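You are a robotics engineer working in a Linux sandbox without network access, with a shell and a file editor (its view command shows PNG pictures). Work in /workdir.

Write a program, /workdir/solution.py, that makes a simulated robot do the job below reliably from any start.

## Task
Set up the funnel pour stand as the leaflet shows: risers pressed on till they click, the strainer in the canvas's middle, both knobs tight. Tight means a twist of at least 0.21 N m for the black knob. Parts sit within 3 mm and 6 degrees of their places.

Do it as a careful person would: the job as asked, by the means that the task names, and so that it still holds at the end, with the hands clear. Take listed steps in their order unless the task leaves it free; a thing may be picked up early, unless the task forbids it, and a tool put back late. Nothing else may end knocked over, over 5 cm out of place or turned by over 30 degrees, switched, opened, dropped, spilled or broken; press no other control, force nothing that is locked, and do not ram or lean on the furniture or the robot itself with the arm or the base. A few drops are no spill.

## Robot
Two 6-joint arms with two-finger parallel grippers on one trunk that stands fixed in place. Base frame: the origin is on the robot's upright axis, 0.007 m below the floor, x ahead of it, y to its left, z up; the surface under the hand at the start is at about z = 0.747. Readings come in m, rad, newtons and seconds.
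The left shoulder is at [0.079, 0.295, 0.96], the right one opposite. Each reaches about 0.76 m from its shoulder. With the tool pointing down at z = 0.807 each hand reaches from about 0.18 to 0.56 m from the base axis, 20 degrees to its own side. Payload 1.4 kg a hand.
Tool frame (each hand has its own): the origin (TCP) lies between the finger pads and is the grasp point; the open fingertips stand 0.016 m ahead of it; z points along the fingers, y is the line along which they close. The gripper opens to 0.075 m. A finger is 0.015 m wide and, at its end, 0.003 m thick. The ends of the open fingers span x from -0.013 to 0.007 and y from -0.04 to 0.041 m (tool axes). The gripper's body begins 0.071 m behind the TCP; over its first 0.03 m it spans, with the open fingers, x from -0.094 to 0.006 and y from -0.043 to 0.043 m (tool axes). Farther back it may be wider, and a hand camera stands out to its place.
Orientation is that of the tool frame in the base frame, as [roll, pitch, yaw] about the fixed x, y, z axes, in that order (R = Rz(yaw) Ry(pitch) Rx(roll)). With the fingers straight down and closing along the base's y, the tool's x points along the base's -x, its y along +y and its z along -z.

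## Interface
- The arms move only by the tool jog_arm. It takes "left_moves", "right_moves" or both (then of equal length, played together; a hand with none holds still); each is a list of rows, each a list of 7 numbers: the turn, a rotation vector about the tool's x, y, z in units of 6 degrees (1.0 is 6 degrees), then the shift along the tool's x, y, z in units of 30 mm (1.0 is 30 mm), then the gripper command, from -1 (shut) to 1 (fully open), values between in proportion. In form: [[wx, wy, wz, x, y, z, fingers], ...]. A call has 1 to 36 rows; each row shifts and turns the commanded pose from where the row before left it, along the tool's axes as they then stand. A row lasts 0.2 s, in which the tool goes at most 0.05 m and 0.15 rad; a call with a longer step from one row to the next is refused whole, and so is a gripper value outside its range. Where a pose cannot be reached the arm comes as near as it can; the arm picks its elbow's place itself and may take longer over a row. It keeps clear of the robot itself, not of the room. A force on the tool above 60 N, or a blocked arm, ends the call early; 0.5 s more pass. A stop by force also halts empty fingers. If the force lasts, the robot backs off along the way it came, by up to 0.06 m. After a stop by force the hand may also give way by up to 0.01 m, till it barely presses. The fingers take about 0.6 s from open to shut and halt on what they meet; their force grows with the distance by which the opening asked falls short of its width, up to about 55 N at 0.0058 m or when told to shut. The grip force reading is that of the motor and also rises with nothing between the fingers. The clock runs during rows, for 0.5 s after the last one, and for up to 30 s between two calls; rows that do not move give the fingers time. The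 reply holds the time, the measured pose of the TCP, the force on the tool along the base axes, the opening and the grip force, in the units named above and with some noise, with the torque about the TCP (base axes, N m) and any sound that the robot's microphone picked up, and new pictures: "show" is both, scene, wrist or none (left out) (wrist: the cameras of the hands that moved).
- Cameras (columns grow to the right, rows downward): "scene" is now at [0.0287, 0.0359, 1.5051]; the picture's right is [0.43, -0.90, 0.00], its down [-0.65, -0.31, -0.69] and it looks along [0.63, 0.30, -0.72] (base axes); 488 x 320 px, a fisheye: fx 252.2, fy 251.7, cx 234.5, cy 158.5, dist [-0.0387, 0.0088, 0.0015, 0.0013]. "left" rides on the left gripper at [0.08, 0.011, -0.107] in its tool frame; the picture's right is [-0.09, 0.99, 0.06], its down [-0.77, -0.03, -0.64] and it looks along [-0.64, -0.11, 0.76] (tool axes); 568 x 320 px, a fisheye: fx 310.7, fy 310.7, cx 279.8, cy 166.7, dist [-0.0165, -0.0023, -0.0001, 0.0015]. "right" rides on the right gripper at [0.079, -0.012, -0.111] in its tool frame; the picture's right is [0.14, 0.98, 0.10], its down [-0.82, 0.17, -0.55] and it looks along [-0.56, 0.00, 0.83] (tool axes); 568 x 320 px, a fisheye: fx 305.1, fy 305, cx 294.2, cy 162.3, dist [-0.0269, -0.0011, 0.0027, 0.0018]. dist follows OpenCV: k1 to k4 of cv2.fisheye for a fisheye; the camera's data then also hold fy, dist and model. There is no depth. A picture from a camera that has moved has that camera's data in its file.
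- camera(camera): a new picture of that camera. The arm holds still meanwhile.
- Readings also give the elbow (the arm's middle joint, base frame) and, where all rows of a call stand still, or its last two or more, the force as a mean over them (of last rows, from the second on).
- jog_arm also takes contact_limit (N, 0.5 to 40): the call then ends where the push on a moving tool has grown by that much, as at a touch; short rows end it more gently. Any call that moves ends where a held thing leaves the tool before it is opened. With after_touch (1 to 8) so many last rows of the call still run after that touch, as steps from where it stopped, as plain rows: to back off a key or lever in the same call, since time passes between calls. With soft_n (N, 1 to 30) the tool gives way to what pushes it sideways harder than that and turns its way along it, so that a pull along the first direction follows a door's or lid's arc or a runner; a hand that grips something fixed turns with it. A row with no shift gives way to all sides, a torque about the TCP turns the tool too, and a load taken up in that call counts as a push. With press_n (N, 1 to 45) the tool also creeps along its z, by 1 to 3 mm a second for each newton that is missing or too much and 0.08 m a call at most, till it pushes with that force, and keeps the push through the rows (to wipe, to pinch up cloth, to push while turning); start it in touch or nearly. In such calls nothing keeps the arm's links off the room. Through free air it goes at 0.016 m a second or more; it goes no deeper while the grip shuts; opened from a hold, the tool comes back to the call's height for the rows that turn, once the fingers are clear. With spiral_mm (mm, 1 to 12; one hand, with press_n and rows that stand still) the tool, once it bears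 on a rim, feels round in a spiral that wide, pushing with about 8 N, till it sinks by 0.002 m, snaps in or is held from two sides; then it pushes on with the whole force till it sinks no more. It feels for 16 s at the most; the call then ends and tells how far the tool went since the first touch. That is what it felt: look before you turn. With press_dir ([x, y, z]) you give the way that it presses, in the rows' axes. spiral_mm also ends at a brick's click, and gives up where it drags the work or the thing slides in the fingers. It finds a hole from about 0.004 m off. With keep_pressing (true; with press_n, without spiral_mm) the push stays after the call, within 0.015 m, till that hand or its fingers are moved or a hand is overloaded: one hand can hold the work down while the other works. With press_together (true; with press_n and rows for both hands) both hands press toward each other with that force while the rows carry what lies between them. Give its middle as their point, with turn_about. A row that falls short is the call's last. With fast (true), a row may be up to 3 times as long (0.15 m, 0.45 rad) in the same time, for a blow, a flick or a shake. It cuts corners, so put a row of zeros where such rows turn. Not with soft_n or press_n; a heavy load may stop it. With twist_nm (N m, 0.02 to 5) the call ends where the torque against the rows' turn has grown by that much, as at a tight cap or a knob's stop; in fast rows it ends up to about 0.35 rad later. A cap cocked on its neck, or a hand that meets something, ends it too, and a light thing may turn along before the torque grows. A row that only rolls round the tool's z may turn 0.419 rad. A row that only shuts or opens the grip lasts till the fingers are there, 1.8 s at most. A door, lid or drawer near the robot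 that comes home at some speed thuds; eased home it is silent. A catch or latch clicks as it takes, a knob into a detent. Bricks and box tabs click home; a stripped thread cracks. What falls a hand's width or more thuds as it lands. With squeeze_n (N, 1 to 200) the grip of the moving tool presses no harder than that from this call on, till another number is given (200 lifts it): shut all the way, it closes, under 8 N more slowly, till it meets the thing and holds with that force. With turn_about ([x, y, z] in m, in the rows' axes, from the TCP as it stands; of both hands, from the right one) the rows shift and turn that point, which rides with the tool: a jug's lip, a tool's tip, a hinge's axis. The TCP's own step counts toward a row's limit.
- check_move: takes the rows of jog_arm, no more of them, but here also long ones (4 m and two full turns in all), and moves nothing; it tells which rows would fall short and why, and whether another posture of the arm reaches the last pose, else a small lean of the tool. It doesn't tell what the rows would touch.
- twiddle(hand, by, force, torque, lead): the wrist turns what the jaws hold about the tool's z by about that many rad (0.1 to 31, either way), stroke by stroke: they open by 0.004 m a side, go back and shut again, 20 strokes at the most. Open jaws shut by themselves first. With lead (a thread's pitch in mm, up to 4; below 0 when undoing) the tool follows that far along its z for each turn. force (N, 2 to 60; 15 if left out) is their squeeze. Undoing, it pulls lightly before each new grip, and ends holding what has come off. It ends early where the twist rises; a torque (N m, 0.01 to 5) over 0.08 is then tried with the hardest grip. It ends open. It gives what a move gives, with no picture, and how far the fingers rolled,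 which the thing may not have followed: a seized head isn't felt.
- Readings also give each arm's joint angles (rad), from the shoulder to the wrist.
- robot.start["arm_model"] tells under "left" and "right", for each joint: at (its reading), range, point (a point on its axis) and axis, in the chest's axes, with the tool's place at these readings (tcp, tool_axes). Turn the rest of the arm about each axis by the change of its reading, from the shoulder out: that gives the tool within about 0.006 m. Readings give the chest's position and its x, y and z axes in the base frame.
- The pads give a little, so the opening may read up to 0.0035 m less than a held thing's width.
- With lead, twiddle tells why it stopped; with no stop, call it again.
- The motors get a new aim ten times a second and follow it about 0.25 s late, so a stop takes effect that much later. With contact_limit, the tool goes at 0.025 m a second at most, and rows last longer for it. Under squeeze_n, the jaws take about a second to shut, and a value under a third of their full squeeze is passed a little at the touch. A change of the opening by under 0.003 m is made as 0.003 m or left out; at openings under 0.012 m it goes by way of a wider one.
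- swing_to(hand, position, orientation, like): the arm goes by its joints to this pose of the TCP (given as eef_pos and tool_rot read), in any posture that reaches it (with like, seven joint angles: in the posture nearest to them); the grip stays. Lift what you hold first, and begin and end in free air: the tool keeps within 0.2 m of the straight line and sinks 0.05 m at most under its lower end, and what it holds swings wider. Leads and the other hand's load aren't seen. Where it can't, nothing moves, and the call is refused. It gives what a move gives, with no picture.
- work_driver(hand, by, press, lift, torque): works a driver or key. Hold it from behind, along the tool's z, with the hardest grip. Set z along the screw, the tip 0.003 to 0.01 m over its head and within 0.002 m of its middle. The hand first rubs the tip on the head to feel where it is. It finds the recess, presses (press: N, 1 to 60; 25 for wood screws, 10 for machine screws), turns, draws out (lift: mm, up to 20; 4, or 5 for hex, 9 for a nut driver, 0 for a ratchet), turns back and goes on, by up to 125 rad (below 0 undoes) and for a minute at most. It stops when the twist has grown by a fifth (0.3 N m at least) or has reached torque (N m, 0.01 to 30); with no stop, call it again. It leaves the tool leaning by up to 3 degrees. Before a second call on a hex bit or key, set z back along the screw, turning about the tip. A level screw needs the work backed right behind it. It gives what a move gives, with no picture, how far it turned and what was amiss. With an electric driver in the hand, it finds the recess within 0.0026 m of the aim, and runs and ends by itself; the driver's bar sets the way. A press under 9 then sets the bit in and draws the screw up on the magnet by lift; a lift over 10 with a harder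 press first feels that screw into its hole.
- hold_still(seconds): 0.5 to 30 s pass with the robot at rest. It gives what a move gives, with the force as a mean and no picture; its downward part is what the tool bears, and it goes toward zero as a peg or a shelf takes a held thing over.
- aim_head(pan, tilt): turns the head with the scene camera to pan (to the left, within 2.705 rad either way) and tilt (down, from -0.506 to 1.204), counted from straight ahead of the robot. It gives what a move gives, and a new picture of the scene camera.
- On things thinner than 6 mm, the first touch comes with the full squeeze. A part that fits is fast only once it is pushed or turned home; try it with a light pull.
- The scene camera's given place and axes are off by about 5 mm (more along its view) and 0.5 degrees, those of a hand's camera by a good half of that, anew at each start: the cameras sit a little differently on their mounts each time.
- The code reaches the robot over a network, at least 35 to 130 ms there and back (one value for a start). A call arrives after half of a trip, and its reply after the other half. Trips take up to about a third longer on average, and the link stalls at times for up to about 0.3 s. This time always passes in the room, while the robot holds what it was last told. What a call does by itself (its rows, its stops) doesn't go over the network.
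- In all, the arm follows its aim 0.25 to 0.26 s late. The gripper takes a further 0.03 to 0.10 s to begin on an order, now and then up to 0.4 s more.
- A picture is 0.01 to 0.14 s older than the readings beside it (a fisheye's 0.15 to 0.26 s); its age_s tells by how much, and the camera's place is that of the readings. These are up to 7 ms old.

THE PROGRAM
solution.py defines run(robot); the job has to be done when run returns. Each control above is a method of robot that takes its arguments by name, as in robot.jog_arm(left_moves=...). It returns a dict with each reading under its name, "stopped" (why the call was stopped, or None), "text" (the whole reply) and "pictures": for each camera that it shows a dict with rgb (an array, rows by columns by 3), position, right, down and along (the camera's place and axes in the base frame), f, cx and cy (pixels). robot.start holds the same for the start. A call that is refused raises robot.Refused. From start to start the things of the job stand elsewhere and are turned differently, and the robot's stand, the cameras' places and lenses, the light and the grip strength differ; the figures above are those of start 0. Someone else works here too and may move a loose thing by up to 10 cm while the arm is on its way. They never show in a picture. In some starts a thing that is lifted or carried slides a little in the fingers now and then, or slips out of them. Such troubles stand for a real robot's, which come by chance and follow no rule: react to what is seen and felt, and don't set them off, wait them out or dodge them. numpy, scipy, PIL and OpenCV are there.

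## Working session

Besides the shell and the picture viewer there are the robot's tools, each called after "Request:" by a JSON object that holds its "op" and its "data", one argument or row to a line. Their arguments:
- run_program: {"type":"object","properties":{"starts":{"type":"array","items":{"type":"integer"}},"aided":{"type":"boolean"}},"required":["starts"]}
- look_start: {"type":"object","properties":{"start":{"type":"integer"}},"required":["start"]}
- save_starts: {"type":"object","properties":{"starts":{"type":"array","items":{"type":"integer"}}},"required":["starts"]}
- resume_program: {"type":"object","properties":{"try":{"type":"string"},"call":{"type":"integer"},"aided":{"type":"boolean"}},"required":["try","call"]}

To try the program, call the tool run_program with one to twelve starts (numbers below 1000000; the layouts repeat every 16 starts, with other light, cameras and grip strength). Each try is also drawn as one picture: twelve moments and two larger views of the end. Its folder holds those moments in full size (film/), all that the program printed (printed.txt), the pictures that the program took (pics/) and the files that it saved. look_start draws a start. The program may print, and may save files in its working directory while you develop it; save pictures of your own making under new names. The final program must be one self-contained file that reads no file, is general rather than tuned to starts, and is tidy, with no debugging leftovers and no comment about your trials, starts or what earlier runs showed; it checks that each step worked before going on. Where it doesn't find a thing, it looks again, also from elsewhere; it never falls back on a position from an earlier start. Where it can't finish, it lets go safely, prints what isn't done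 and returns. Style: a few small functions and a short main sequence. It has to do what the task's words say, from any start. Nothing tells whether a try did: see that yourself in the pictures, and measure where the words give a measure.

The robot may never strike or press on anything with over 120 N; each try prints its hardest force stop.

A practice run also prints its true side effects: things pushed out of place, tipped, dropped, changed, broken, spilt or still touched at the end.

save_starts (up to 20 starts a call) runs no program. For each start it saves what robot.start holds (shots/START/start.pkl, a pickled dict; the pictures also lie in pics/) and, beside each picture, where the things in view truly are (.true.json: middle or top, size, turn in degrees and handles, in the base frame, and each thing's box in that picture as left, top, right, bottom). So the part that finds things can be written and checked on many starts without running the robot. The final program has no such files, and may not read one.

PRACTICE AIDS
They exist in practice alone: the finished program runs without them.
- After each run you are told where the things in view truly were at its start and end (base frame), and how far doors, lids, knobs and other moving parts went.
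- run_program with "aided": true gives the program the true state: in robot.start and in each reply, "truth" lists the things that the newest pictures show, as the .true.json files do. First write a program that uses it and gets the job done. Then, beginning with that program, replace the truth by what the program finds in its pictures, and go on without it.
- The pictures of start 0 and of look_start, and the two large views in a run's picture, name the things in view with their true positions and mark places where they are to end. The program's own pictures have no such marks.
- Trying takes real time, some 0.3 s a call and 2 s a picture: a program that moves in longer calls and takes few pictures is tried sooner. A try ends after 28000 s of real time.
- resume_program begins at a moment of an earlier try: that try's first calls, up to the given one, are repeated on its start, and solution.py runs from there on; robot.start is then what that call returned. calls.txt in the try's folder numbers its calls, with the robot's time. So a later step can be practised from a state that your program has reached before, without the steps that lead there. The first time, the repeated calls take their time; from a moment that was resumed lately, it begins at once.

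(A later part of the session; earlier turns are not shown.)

```bash
cd /workdir && cat src/a_geom.py src/b_view.py src/c_models.py
```

```text
import itertools

import cv2
import numpy as np
from scipy.ndimage import maximum_filter
from scipy.optimize import least_squares
from scipy.spatial import ConvexHull
from scipy.spatial.transform import Rotation

cv2.setNumThreads(1)
MM, DEG = 0.001, np.pi / 180
X, Y, Z = np.eye(3)
norm, inv = np.linalg.norm, np.linalg.inv


# ---------------------------------------------------------------- poses

def unit(v):
    return v / np.maximum(norm(v, axis=-1, keepdims=True), 1e-12)


def shift(*offset):
    T = np.eye(4)
    T[:3, 3] = np.ravel(offset)
    return T


def turn(rotvec):
    T = np.eye(4)
    T[:3, :3] = cv2.Rodrigues(np.asarray(rotvec, float))[0]
    return T


def spin(axis, angles):
    """Turns about one axis, for one angle or an array of them."""
    K = np.zeros((4, 4))
    K[:3, :3] = np.cross(np.eye(3), axis)
    angles = np.asarray(angles)[..., None, None]
    return np.eye(4) + np.sin(angles) * K + (1 - np.cos(angles)) * (K @ K)


def rotvec(T):
    R = T[:3, :3]
    if np.trace(R) > 2.9999:
        return np.array([R[2, 1] - R[1, 2], R[0, 2] - R[2, 0], R[1, 0] - R[0, 1]]) / 2
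    return cv2.Rodrigues(np.ascontiguousarray(R))[0].ravel()


def frame(x, y, z, origin=(0, 0, 0)):
    return np.vstack([np.column_stack([x, y, z, origin]), [0, 0, 0, 1]])


def apply(T, points):
    return points @ np.swapaxes(T[..., :3, :3], -1, -2) + (T[:3, 3] if T.ndim == 2 else T[..., None, :3, 3])


def nudged(T, step):
    """T shifted by step[:3] and turned about its own origin by step[3:], both in the outer axes."""
    out = turn(step[3:]) @ T
    out[:3, 3] = T[:3, 3] + step[:3]
    return out


def gap(A, B):
    """The step that nudges A onto B."""
    return np.concatenate([B[:3, 3] - A[:3, 3], rotvec(B[:3, :3] @ A[:3, :3].T)])


def nearest(poses, T):
    return poses[norm(poses - T, axis=(1, 2)).argmin()]


def angle(a, b):
    return np.arccos(np.clip(unit(a) @ unit(b), -1, 1))


# ---------------------------------------------------------------- shapes (given in mm)

def box(x, y, z):
    """Corners of a box; each argument is a (low, high) pair or a half width."""
    spans = [(-s, s) if np.isscalar(s) else s for s in (x, y, z)]
    return np.array(list(itertools.product(*spans)), float)


def ring(radius, z, x=0.0, y=0.0, sides=24):
    a = (np.arange(sides) + 0.5) * 2 * np.pi / sides
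    return np.column_stack([x + radius * np.cos(a), y + radius * np.sin(a), np.full(sides, z)])


def hole(radius, z, facing=Z, **where):
    rim = ring(radius, z, **where)
    return np.vstack([rim, rim[:1]]), facing


def lathe(*profile, **where):
    return np.vstack([ring(radius, z, **where) for radius, z in profile])


class Shape:
    """A union of convex pieces. Marks are lines (points, outward normal) on it, which count `bold` times; open shells hide nothing."""

    def __init__(self, pieces, marks=(), shells=(), step=4.0, bold=1):
        self.pieces, self.marks, self.planes, edges = pieces, marks, [], []
        for points in [*pieces, *shells]:
            hull = ConvexHull(points)
            self.planes.append(np.unique(hull.equations.round(4), axis=0) * [1, 1, 1, MM])
            normals = hull.equations[:, :3]
            for face, (corners, others) in enumerate(zip(hull.simplices, hull.neighbors)):
                for k, other in enumerate(others):
                    if other > face and normals[face] @ normals[other] < 0.99999:
                        a, b = points[np.delete(corners, k)]
                        edges.append((a, b, normals[face], normals[other], normals[face] @ normals[other] < 0.6))
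        del self.planes[len(pieces):]
        for line, normal in marks:
            edges += [(a, b, normal, normal, True) for a, b in zip(line, line[1:])]
        rows = []
        for a, b, first, second, sharp in edges:
            n = int(np.ceil(norm(b - a) / step - 0.01))
            rows += [[*(a + (b - a) * (i + 0.5) / n) * MM, *(b - a) / n * MM, *first, *second, sharp] for i in range(n)]
        self.points, self.tangents, self.first, self.second, sharp = np.hsplit(np.array(rows), [3, 6, 9, 12])
        self.sharp = sharp[:, 0] > 0
        self.tangents[(self.first == self.second).all(axis=1)] *= bold
        self.corners = np.vstack([*pieces, *shells, *(line for line, _ in marks)]) * MM
        self.centre = (self.corners.max(axis=0) + self.corners.min(axis=0)) / 2
        self.half = np.ptp(self.corners, axis=0) / 2
        self.radius = norm(self.corners - self.centre, axis=1).max()

    def distance(self, points):
        """Roughly how far each point lies outside."""
        return np.min([(points @ p[:, :3].T + p[:, 3]).max(axis=1) for p in self.planes], axis=0)

    def bottom(self, pose):
        return apply(pose, self.corners)[:, 2].min()

    def hides(self, points, eye, grow=-0.3 * MM):
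        hidden = np.zeros(len(points), bool)
        near = norm(np.cross(unit(points - eye), self.centre - eye), axis=1) < self.radius + 2 * MM
        for p in self.planes if near.any() else ():
            rate = (eye - points[near]) @ p[:, :3].T + 1e-12
            t = (grow - points[near] @ p[:, :3].T - p[:, 3]) / rate
            hidden[near] |= np.where(rate < 0, t, 0).max(axis=1, initial=0) < np.where(rate > 0, t, 1).min(axis=1, initial=1)
        return hidden

    def facing(self, eye):
        first, second = (((eye - self.points) * n).sum(axis=1) > 0 for n in (self.first, self.second))
        return np.flatnonzero((first != second) | (self.sharp & first))

    def outline(self, eye):
        """Indices of the edge samples that show from a place."""
        index = self.facing(eye)
        return index[~self.hides(self.points[index], eye)]




def joined(parts):
    """One shape made of several (shape, pose)."""
    pieces = [apply(pose, piece * MM) / MM for shape, pose in parts for piece in shape.pieces]
    return Shape(pieces, [(apply(pose, line * MM) / MM, pose[:3, :3] @ normal) for shape, pose in parts for line, normal in shape.marks])
# ---------------------------------------------------------------- pictures

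RESTING = [0.01, 0.01, 0.004, 0.012, 0.012, 0.2]  # how far a thing on the table may differ from a guess
OPPONENT = np.array([[0.33, 0.33, 0.33], [1.0, -1.0, 0.0], [0.4, 0.4, -0.8]], np.float32)


def gradients(rgb):
    smooth, level = cv2.GaussianBlur(rgb, (0, 0), 0.8), cv2.GaussianBlur(rgb, (0, 0), 5) + 20
    return [cv2.transform(cv2.Sobel(smooth, -1, a, 1 - a, scale=0.125) / level, OPPONENT) for a in (1, 0)]


def edginess(gx, gy, nx, ny):
    """From 0 to 1: how clearly the gradients show an edge across a normal."""
    across, along = (np.sqrt(np.einsum("ijk,ijk->ij", g, g)) for g in (gx * nx + gy * ny, gx * ny - gy * nx))
    strength = np.maximum(across - 0.7 * along, 0)
    return strength / (strength + 0.03)


def tint(rgb):
    """Redness, yellowness and brightness, as logarithms."""
    r, g, b = np.moveaxis(np.log(rgb + 12), -1, 0)
    return np.stack([r - g, (r + g) / 2 - b, np.max([r, g, b], axis=0)], axis=-1)


class View:
    """One picture, with its lens, the camera's pose and the things (shape, pose) that may block it."""

    def __init__(self, picture):
        self.rgb = np.ascontiguousarray(picture["rgb"][..., :3], np.float32)
        self.size = np.array(self.rgb.shape[1::-1])
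        self.focal = np.array([picture["f"], picture.get("fy", picture["f"])])
        self.centre = np.array([picture["cx"], picture["cy"]])
        self.lens = np.r_[np.asarray(picture["dist"])[::-1], 1.0]
        self.pose = frame(picture["right"], picture["down"], picture["along"], picture["position"])
        self.blockers, self.others = [], []
        self.gradients = gradients(self.rgb)

    def pixels(self, local):
        r = np.maximum(np.hypot(local[..., 0], local[..., 1]), 1e-9)
        theta = np.minimum(np.arctan2(r, local[..., 2]), 1.5)
        return local[..., :2] * (theta * np.polyval(self.lens, theta ** 2) / r)[..., None] * self.focal + self.centre

    def project(self, points):
        return self.pixels(apply(inv(self.pose), points))

    def rays(self, pixels):
        flat = (np.asarray(pixels, float) - self.centre) / self.focal
        theta = bent = norm(flat, axis=-1, keepdims=True)
        for _ in range(5):
            theta = bent / np.polyval(self.lens, theta ** 2)
        return np.concatenate([unit(flat) * np.sin(theta), np.cos(theta)], axis=-1) @ self.pose[:3, :3].T

    def on_level(self, pixels, z):
        rays = self.rays(pixels)
        return self.pose[:3, 3] + rays * (z - self.pose[2, 3]) / np.minimum(rays[..., 2:], -1e-3)

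    def sample(self, image, pixels):
        grid = np.asarray(pixels, np.float32)
        out = cv2.remap(image, grid.reshape(len(grid), -1, 2), None, cv2.INTER_LINEAR, borderMode=cv2.BORDER_REPLICATE)
        return out.reshape(grid.shape[:-1] + image.shape[2:])

    def shows(self, points):
        uv = self.project(points)
        clear = ((uv > 3) & (uv < self.size - 4)).all(axis=1) & (norm((uv - self.centre) / self.focal, axis=1) < 0.98)
        for shape, pose in self.blockers + self.others:
            back = inv(pose)
            clear[clear] = ~shape.hides(apply(back, points[clear]), apply(back, self.pose[:3, 3]), 1.0 * MM)
        return clear

    def outline(self, shape, pose):
        """The shape's visible edge samples: own points, pixels, normals in the picture and lengths."""
        index = shape.outline(apply(inv(pose), self.pose[:3, 3]))
        index = index[self.shows(apply(pose, shape.points[index]))]
        points, half = shape.points[index], shape.tangents[index] / 2
        a, uv, b = self.project(apply(pose, np.array([points - half, points, points + half])))
        return points, uv, unit(b - a) @ [[0, 1], [-1, 0]], np.minimum(norm(b - a, axis=1), 6)

    def edginess(self, pixels, normals):
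        """Edginess across each sample's normal, at pixels given as samples by places."""
        return edginess(*(self.sample(g, pixels) for g in self.gradients), *normals.T.astype(np.float32)[..., None, None])


class Edges:
    """The edges that a picture offers near a shape's outline, and how a pose agrees with them."""

    def __init__(self, view, shape, pose, reach):
        self.view = view
        self.points, self.uv, self.normals, self.length = view.outline(shape, pose)
        steps = np.arange(-reach - 1, reach + 2)
        e = np.zeros((0, len(steps)))
        if len(self.uv):
            e = view.edginess(self.uv[:, None] + self.normals[:, None] * steps[:, None], self.normals)
        before, here, after = e[:, :-2], e[:, 1:-1], e[:, 2:]
        self.strength = np.where((here >= before) & (here > after), np.maximum(here - 0.12, 0), 0)
        self.offsets = steps[1:-1] + np.clip((after - before) / (4 * here - 2 * before - 2 * after + 1e-6), -0.5, 0.5)

    def travel(self, local_pose):
        return ((self.view.pixels(apply(local_pose, self.points)) - self.uv) * self.normals).sum(axis=1)

    def match(self, travel, width):
        """For each sample: how far off its likeliest edge lies (pixels), and that edge's weight."""
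        miss = self.offsets - travel[:, None]
        weight = self.strength * np.exp(-0.5 * (miss / width) ** 2)
        rows, best = np.arange(len(miss)), weight.argmax(axis=1)
        return miss[rows, best], weight[rows, best]


def fit(views, shape, pose, slack, prior=None, widths=(5, 2.5, 1.3)):
    """Fits a shape's edges to pictures. slack is the prior pose's uncertainty (three shifts, three turns).

    Returns the pose, a score from 0 to 1 and the information matrix that the pictures gave."""
    prior = pose if prior is None else prior
    stiffness = np.diag(1 / np.square(slack))
    for width in widths:
        found = [Edges(view, shape, pose, int(2 * width + 2)) for view in views]
        for _ in range(4):
            info, pull, score, total = np.zeros((6, 6)), np.zeros(6), 0.0, 10.0
            trials = [pose] + [nudged(pose, 1e-5 * e) for e in np.eye(6)]
            for edges in found:
                back = inv(edges.view.pose)
                travel = np.array([edges.travel(back @ T) for T in trials])
                slope = (travel[1:] - travel[0]) / 1e-5
                miss, weight = edges.match(travel[0], width)
                weighted = slope * weight * edges.length / (6 * width ** 2)
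                info, pull = info + weighted @ slope.T, pull + weighted @ miss
                score, total = score + weight @ edges.length, total + edges.length.sum()
            pose = nudged(pose, np.linalg.solve(info + stiffness, pull + stiffness @ gap(pose, prior)))
    return pose, score / total, info


def slide(view, shape, pose, reach, count=1):
    """The best shifts of the shape's outline over the picture, as turns about the camera."""
    _, uv, normals, length = view.outline(shape, pose)
    if len(uv) < 8:
        return [np.eye(4)]
    keep = slice(None, None, 1 + len(uv) // 200)
    uv, normals, length = uv[keep], normals[keep], length[keep]
    eye, rays = view.pose[:3, 3], view.rays(uv)
    middle = unit(rays.mean(axis=0))
    first = unit(np.cross(middle, view.pose[:3, 0]))
    axes = np.array([first, np.cross(middle, first)]) / view.focal[0]
    flow = np.stack([view.project(eye + rays + np.cross(axis, rays)) - uv for axis in axes], axis=1)
    steps = np.arange(-(reach // 2), reach // 2 + 1) * 2.0
    grid = np.stack(np.meshgrid(steps, steps), axis=-1).reshape(-1, 2)
    score = (length @ view.edginess(uv[:, None] + grid @ flow, normals)).reshape(len(steps), -1).astype(np.float32)
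    peaks = np.where(score >= cv2.dilate(score, np.ones((5, 5))), score, 0).ravel()
    return [shift(eye) @ turn(grid[i] @ axes) @ shift(-eye) for i in np.argsort(-peaks)[:count]]




def likeness(view, points, colour, table):
    """From 0 to 1: how much the picture at these points has a colour (low and high tints) and not the table's."""
    seen = tint(view.sample(view.rgb, view.project(points)))
    relative = seen - table[2] * Z
    alike = np.exp(-0.5 * (((relative - relative.clip(*colour)) / [0.08, 0.1, 0.15]) ** 2).sum(axis=-1))
    if colour is not WOOD:
        alike *= 1 - np.exp(-0.5 * (((seen - table) / [0.08, 0.1, 0.4]) ** 2).sum(axis=-1))
    return np.where(view.shows(points.reshape(-1, 3)).reshape(alike.shape), alike, 0.1).astype(np.float32)


def sweep(view, thing, poses, span, table):
    """Slides the thing's outline at each pose over a top view of the table. Returns the best matches as (score, pose)."""
    shape, eye = thing.kind.shape, view.pose[:3, 3]
    middle = np.r_[poses[0][:2, 3], apply(poses[0], shape.points)[:, 2].mean()]
    cell = max(0.8 * norm(middle - eye) / view.focal[0], min(shape.radius / 22, 0.004))
    (nx, ny), rim = (np.array(span) / cell).astype(int), int(1.8 * shape.radius / cell)
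    plane = middle + np.moveaxis(np.mgrid[-nx - rim:nx + rim + 1, -ny - rim:ny + rim + 1, 0:1][..., 0], 0, -1) * cell
    shown = view.shows(plane.reshape(-1, 3)).reshape(plane.shape[:2])
    gy, gx = gradients(view.sample(cv2.GaussianBlur(view.rgb, (0, 0), 0.4 * cell * view.focal[0] / norm(middle - eye)), view.project(plane)))
    edges = [np.where(shown, edginess(gx, gy, *np.float32([np.sin(a), -np.cos(a)])), 0.2) for a in np.arange(12) * np.pi / 12]
    alike, scores = likeness(view, plane, thing.colour, table), []
    for pose in poses:
        index = shape.outline(apply(inv(pose), eye))
        ends = apply(pose, shape.points[index] + np.multiply.outer([-0.5, 0.5], shape.tangents[index])) - eye
        a, b = (ends * (middle[2] - eye[2]) / ends[..., 2:] + eye - middle)[..., :2] / cell
        length = np.cumsum(norm(b - a, axis=1))
        even = np.searchsorted(length, np.linspace(0, length[-1], 64))
        places, ways = ((a + b)[even] / 2).clip(-rim, rim), np.round(np.arctan2(*(b - a)[even].T[::-1]) * 12 / np.pi).astype(int) % 12
        inside = 0.55 * places[::4] + 0.45 * places.mean(axis=0)
        outline = sum(edges[k][i:i + 2 * nx + 1, j:j + 2 * ny + 1] for k, (i, j) in zip(ways, places.round().astype(int) + rim))
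        colour = sum(alike[i:i + 2 * nx + 1, j:j + 2 * ny + 1] for i, j in inside.round().astype(int) + rim)
        scores.append(outline * np.sqrt(colour))
    scores = np.array(scores)
    peaks = np.argwhere(scores >= np.maximum(maximum_filter(scores, 7, mode="wrap"), 0.7 * scores.max()))
    peaks = peaks[np.argsort(-scores[tuple(peaks.T)])[:5]]
    return [(scores[k, i, j], shift((i - nx) * cell, (j - ny) * cell, 0) @ poses[k]) for k, i, j in peaks]


def search(view, thing, centre, span):
    """The likeliest resting pose of a thing within span (x, y) of a point on the table, and its score."""
    kind, best = thing.kind, (0.0, None)
    around = centre + np.mgrid[-1:1:15j, -1:1:15j, 0:1].reshape(3, -1).T * (np.r_[span, 0] + kind.shape.radius)
    around = around[view.shows(around)]
    if len(around) < 10:
        return best
    table = np.median(tint(view.sample(view.rgb, view.project(around))), axis=0)
    matches = []
    for rest in kind.rests:
        yaws = np.arange(0, 360 // kind.sides if abs(rest[2, 2]) > 0.99 else 360, 7.5 if kind.shape.radius < 0.1 else 3) * DEG
        odds = 1.0 if rest is kind.rests[0] else 0.88
        matches += [(odds * score, odds, pose) for score, pose in sweep(view, thing, shift(centre) @ spin(Z, yaws) @ rest, span, table)]
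    for _, odds, start in sorted(matches, key=lambda match: -match[0])[:7]:
        pose, score, _ = fit([view], kind.shape, start, RESTING, widths=(3, 2, 1.3))
        inside = apply(pose, 0.55 * kind.shape.points + 0.45 * kind.shape.points.mean(axis=0))
        best = max(best, (odds * score * np.sqrt(likeness(view, inside, thing.colour, table).mean()), pose), key=lambda found: found[0])
    return best


def stud_first(view, thing, pose):
    """Turns a post's pose end for end where the picture shows its stud at the other end."""
    def evidence(pose):
        stud = apply(pose, np.outer([0.133, 0.136, 0.139], Z))
        sight, before = unit(view.pose[:3, 3] - stud[1]), 0 if thing.pose is None else 0.04 * thing.pose[:3, 2] @ pose[:3, 2]
        if not (view.shows(stud).all() and -0.55 < sight @ pose[:3, 2] < 0.85):
            return before
        across = np.outer([-0.008, 0, 0.008], unit(np.cross(sight, pose[:3, 2])))
        left, middle, right = tint(view.sample(view.rgb, view.project(stud + across[:, None]))).mean(axis=1) * [2, 1.5, 1]
        return before + min(norm(middle - left), norm(middle - right)) - 0.22

    return max(pose, pose @ shift(POST_LENGTH * MM * Z) @ spin(X, np.pi), key=evidence) if thing.kind is POST else pose


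def track(view, shape, pose, slack, reach, spread=(0, 0, 0, 0, 0, 0)):
    """Fits a shape that lies within reach pixels of a pose, or of poses spread around it. Returns pose and score."""
    starts = [nudged(pose, np.array(step)) for step in itertools.product(*({-s, 0, s} for s in spread))]
    fits = [fit([view], shape, move @ start, slack, start)[:2]
            for start in starts for move in [np.eye(4), *slide(view, shape, start, reach, 2)]]
    return max(fits, key=lambda found: found[1])


# ---------------------------------------------------------------- the robot's shape and joints

FINGER_OUTLINE = np.array([(6.0, 23.1, -63), (8.2, 22.3, -52.7), (7.6, 6.35, -12.9), (7.4, 1.8, 13.4),
                           (5.5, 0.05, 16.85), (-7.15, -0.45, 13.3), (-41.7, 1.2, -27.4)])
FINGER_TIP = np.array([(7, 0, 16), (7, 2, 16), (-7, 0, 15), (-7, 2, 15), (7, 2, -65), (7, 14, -65), (-74, 2, -65)])
FINGER_ROOT = np.array([(7.5, 1, -12), (7.5, 6, -12), (8, 23, -53), (8, 23, -70), (8, 3, -70), (-40, 3, -70)])
FINGERS = {side: Shape([piece * [1, side, 1] for piece in (FINGER_TIP, FINGER_ROOT)]) for side in (1, -1)}
SLIDE = Shape([box((-94, -18), 58, (-90, -60)), box((-20, 8), (-60, 0), (-80, -61))])
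LINKS = [Shape([box((-100, -20), 40, (-30, 270))], step=1000), Shape([box((-80, 36), 38, (-36, 110))], step=1000),
         Shape([box((-80, -8), 36, (-200, -80)), box((0, 100), 30, (-136, -95))], step=1000)]

# Balls (x, y, z, radius) that fill the moving parts, for keeping clear of things.
FINGER_BALLS = MM * np.array([(5, 1, 14, 2), (-5, 1, 13, 2), (3.5, 1, 4, 3.5), (-11, 1, 4, 3.5), (2, 2, -8, 5),
                              (-10, 2, -8, 5), (-20, 2, -8, 5), (0, 5, -22, 7), (-16, 4, -22, 6), (-31, 3, -22, 6),
                              (-2, 8, -38, 10), (-24, 7, -38, 9), (-44, 4, -38, 8), (-4, 12, -56, 12),
                              (-30, 11, -56, 11), (-58, 9, -56, 10), (-84, 6, -66, 10)])
HAND_BALLS = MM * np.array([(x, y, -80, 15) for x in (-79, -44, -9) for y in (-31, 0, 31)]
                           + [(x, y, -70, 10) for x in (-84, -56, -28, -2) for y in (-49, 49)]
                           + [(-44, 0, z, 31) for z in (-110, -140, -170)]
                           + [(20, 0, -105, 14), (50, 0, -110, 14), (84, -12, -118, 16), (84, 12, -118, 16)])
WRIST_BALLS = MM * np.array([(0, 0, 0, 36), (-20, 0, 40, 34), (-45, 0, 74, 34)])
FOREARM_BALLS = MM * np.array([(-60, 0, z, 33) for z in (60, 110, 160, 205)])
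TRUNK = Shape([box(172, 430, (700, 856))] + [lathe((85, 850), (85, 990), x=60, y=y, sides=12) for y in (-300, 300)], step=1000)

JOINT_LOW = np.array([-2.583, -1.535, 0.3, -1.535, 0.035, -2.059])
JOINT_HIGH = np.array([3.019, 2.059, 3.054, 1.535, 3.106, 2.059])
UPRIGHT, DOWN = np.eye(4), turn(np.pi * Y)


def hand_blockers(tool, width):
    return [(SLIDE, tool)] + [(FINGERS[side], tool @ shift(side * width / 2 * Y)) for side in FINGERS]


def finger_outline(width):
    return Shape([], [((FINGER_OUTLINE + width / MM / 2 * Y) * [1, side, 1], X) for side in (1, -1)], step=2)


def links(side, q):
    """The poses of forearm, wrist and tool at joint angles q, for the right (side 1) or left (-1) arm."""
    q = np.moveaxis(q, -1, 0)
    shoulder = shift(0.06, -0.3 * side, 0.96) @ spin(Z, side * q[0]) @ shift(0.02 * X) @ spin(Y, q[1])
    forearm = shoulder @ shift(0.264 * Z) @ spin(Y, q[2])
    wrist = forearm @ shift(-0.06, 0, 0.245) @ spin(Y, q[3])
    roll = wrist @ shift(0.074 * Z) @ spin(X, side * (q[4] - np.pi / 2)) @ spin(Z, side * q[5])
    return forearm, wrist, roll @ shift(0.044, 0, 0.1663)


def joint_angles(side, tool):
    """The inverse of links. A pose out of reach gives an elbow angle below its limit."""
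    R = tool[..., :3, :3]
    x, y, z = np.moveaxis(tool[..., :3, 3] - R @ [0.044, 0, 0.1663] - [0.06, -0.3 * side, 0.96], -1, 0)
    heading = np.arctan2(y, x)
    R = spin(Z, -heading)[..., :3, :3] @ R
    pitch = np.arctan2(R[..., 0, 2], R[..., 2, 2]) % (2 * np.pi)
    yaw, roll = -np.arcsin(R[..., 1, 2].clip(-1, 1)), np.arctan2(R[..., 1, 0], R[..., 1, 1])
    out, up = np.hypot(x, y) - 0.02 - 0.074 * np.sin(pitch), z - 0.074 * np.cos(pitch)
    upper, fore = 0.264, np.hypot(0.06, 0.245)
    bend = np.arccos(((out ** 2 + up ** 2 - upper ** 2 - fore ** 2) / (2 * upper * fore)).clip(-1, 1))
    shoulder = np.arctan2(out, up) - np.arctan2(fore * np.sin(bend), upper + fore * np.cos(bend))
    elbow = bend + np.arctan2(0.06, 0.245)
    return np.stack([side * heading, shoulder, elbow, pitch - shoulder - elbow, np.pi / 2 + side * yaw, side * roll], -1)


def strain(q):
    """A cost that grows as joints near their limits."""
    room = np.minimum(q - JOINT_LOW, JOINT_HIGH - q)
    return np.where(room.min(axis=-1) > 0.05, np.maximum([0.25, 0.25, 0.7, 0.25, 0.25, 0.25] - room, 0) ** 2 @ [40, 40, 14, 40, 40, 40], np.inf)


# ---------------------------------------------------------------- the kit

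def grips(points, tilts, depth, leans=(0,)):
    """Tool poses in a part's frame that close along its y on a point, depth ahead of the TCP."""
    return np.array([shift(np.array(point) * MM) @ spin(X, lean * DEG) @ spin(Y, tilt * DEG) @ DOWN @ shift(-depth * MM * Z)
                     for point in points for lean in leans for tilt in tilts])


def lying(tilt, height, middle):
    """A resting pose: the part's axis tilted, with the point at `middle` along it at `height`."""
    return shift(height * MM * Z) @ spin(Y, tilt * DEG) @ shift(-middle * MM * Z)


class Kind:
    """What is known of a sort of thing. `sides` counts its equal turns about its own z."""

    def __init__(self, shape, sides, rests=(UPRIGHT,), grips=None, squeeze=200):
        self.shape, self.sides, self.grips, self.squeeze = shape, sides, grips, squeeze
        self.spare, self.weight, self.foot = 0.016, 0.0, np.zeros(3)
        self.play = np.array([2 * MM, 0.7 * MM, 2 * MM, 0.015, 0.06, 0.015])
        self.spins = self.turns = spin(Z, np.arange(sides) * 2 * np.pi / sides)
        self.rests, self.steady, self.drops = rests, rests[:1], self.spins
        self.body = self.detail = shape

    def width(self, grips):
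        return np.ptp(apply(inv(grips), self.shape.corners)[..., 1], axis=-1)


ROUND = 24
PAN_FLOOR, POST_LENGTH, SPAN, PEG = 8.5, 126.0, 125.0, 42.0
PAN_FITTINGS = ([box((s * SPAN - 17, s * SPAN + 17), 17, (PAN_FLOOR, 34)) for s in (-1, 1)]
                + [lathe((4.05, PAN_FLOOR), (4.05, 18.2), x=a * PEG, y=b * PEG, sides=12) for a in (-1, 1) for b in (-1, 1)]
                + [box(60, (-95.4, -90.3), (11.6, 20))])
SOCKET_MOUTHS = [hole(14.55, 34, x=s * SPAN, sides=4) for s in (-1, 1)]
PAN_RIM = np.vstack([lathe((10, 0), (12, 17), (11, 19), x=a * 142.3, y=b * 82.8, sides=16) for a in (-1, 1) for b in (-1, 1)])
PAN_DETAIL = Shape(PAN_FITTINGS, SOCKET_MOUTHS, step=3)
PAN_BODY = Shape([*PAN_FITTINGS, box(155, 95, (0, PAN_FLOOR))]
                 + [box(*span, (0, 20)) * [s, s, 1] for s in (-1, 1) for span in ((155, (89, 95)), ((149, 155), 95))])
PAN = Kind(Shape(PAN_FITTINGS, SOCKET_MOUTHS, [PAN_RIM], step=8), 1)
STAND = Kind(Shape([box(100, 30, (0, 4)), box(100, 22, (4, 36))], [hole(10, 36, x=x) for x in (-70, 0, 70)], step=8, bold=2), 2)
LEAFLET = Kind(Shape([np.array([(x, y, z) for y in (-210, 210) for x, z in ((-67, 0), (67, 265), (67, 0))], float)], step=12), 1)
REST = Kind(Shape([box(45, 45, (0, 50))], step=6), 4)
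TRESTLE = Kind(Shape([box(84, 6, (0, 14))] + [box((x - 6, x + 6), 30, (0, 14)) for x in (-90, 90)], step=8), 2)

RISER = Kind(Shape([lathe((15, 0), (15, 30)), lathe((6.7, 30), (6.7, 36.5), (3.8, 39))], [hole(4.5, 0, -Z)]), ROUND,
             [lying(90, 15, 19.5), UPRIGHT], np.concatenate([grips([(0, 0, 18)], np.arange(-135, 136, 7.5), 7),
                                                   shift(19.5 * MM * Z) @ spin(X, [-np.pi / 2, np.pi / 2]) @ shift(-8 * MM * Z)]))
KNOB = Kind(Shape([lathe((15.8, 5), (15.8, 16), sides=8), lathe((9, 0), (9, 5))], [hole(4.1, 16), hole(4.1, 0, -Z)]), 8,
            [UPRIGHT], grips([(0, 0, 11.5)], np.arange(-67.5, 46, 7.5), 9.5), 30)
STRAINER = Kind(Shape([lathe((18.6, 0), (25.8, 24.5))]), ROUND,
                [UPRIGHT], grips([(0, 0, 24)], np.arange(-60, 53, 7.5), 5), 7)
FUNNEL = Kind(Shape([lathe((3.8, 0), (8.9, 16), (8.9, 25)), lathe((12.4, 25), (12.4, 27), (23, 51), (23, 66))]), ROUND,
              [UPRIGHT, lying(71, 14.3, 33), lying(180, 33, 33)], grips([(0, 0, 58)], np.arange(-120, 121, 7.5), 4), 12)
POST = Kind(Shape([box(9.6, 9.6, (0, POST_LENGTH)), lathe((3.7, POST_LENGTH), (3.7, 140), (2.6, 142), sides=12)], step=6), 4,
            [lying(90, 10, 71)], np.concatenate([grips([(0, 0, 65), (0, 0, 90), (0, 0, 112)], np.arange(-130, 131, 5), 10.5),
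                                              grips([(0, 0, 20), (0, 0, 40)], (-115, -90, -65, 65, 90, 115), 10.5)]))
BRIDGE = Kind(Shape([box(145, 17.8, (0, 10))], [hole(4.5, 10, x=x) for x in (-SPAN, SPAN)]
                    + [hole(9.6, 10, x=x) for x in (-56, 0, 56)], step=8, bold=3), 2,
              [shift(14 * MM * Z)], grips([(-66, 0, 6)], np.arange(-45, 46, 7.5), 11, (0, -10, 10)))
CANVAS_EDGE = [shift(x * MM, y * MM, 8.5 * MM) @ spin(Z, heading * DEG) @ spin(Y, np.pi / 2) @ spin(Z, roll * DEG)
               for x, y in ((-65, -12), (-65, 0), (-65, 12)) for heading in range(-30, 31, 15) for roll in (-90, 90)]
CANVAS = Kind(Shape([box(75, 75, (0, 17))], step=8), 4, [shift(36 * MM * Z)], np.array(CANVAS_EDGE), 30)
CANVAS.spins = np.array([side @ shift(-0.049, 0, 0.017) @ spin(Y, dip * DEG) @ shift(0.049, 0, -0.017 - 0.19 * dip * MM)
                         for side in CANVAS.spins for dip in (15, 20, 25, 30, 35)])
CANVAS.spare, BRIDGE.foot = 0.022, -SPAN * MM * X
RISER.drops = np.array([side @ shift(abs(tilt) * 0.25 * MM * Z) @ spin(Y, tilt * DEG)
                        for side in RISER.spins for tilt in (0, -15, 15, -22.5, 22.5)])
PAN.body, PAN.detail = PAN_BODY, PAN_DETAIL
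POST.weight, BRIDGE.weight, CANVAS.weight = 1.2, 0.6, 0.6
POST.play *= [0.4, 0.5, 0.4, 0.5, 0.1, 0.5]
RISER.steady, FUNNEL.steady, BRIDGE.steady, CANVAS.steady = RISER.rests, FUNNEL.rests[1:2], [], []

# Colours: the lowest and highest redness, yellowness and brightness against the table.
WHITE, BLACK = ((-0.1, -0.1, -0.5), (0.16, 0.24, 2)), ((-0.1, -0.15, -3), (0.16, 0.2, -0.5))
YELLOW, WOOD = ((0.05, 1.0, -0.6), (0.4, 4, 2)), ((0.1, 0.2, -1.0), (0.6, 1.4, 0.5))
PINK, PURPLE = ((0.45, -0.2, -0.5), (1.1, 0.3, 1)), ((0.6, -1.2, -3), (2.0, -0.15, -0.2))
TEAL = (-2.5, -1.2, -3), (-0.5, -0.1, 0.2)
KIT = [("leaflet", LEAFLET, WHITE), ("drip pan", PAN, WHITE), ("canvas", CANVAS, WHITE), ("bridge", BRIDGE, WOOD),
       ("funnel stand", STAND, WOOD), ("strainer", STRAINER, PINK), ("purple funnel", FUNNEL, PURPLE),
       ("teal funnel", FUNNEL, TEAL), *[("riser", RISER, YELLOW)] * 4, *[("post", POST, WHITE)] * 2,
       ("white funnel", FUNNEL, WHITE), *[("knob", KNOB, BLACK)] * 2]
```

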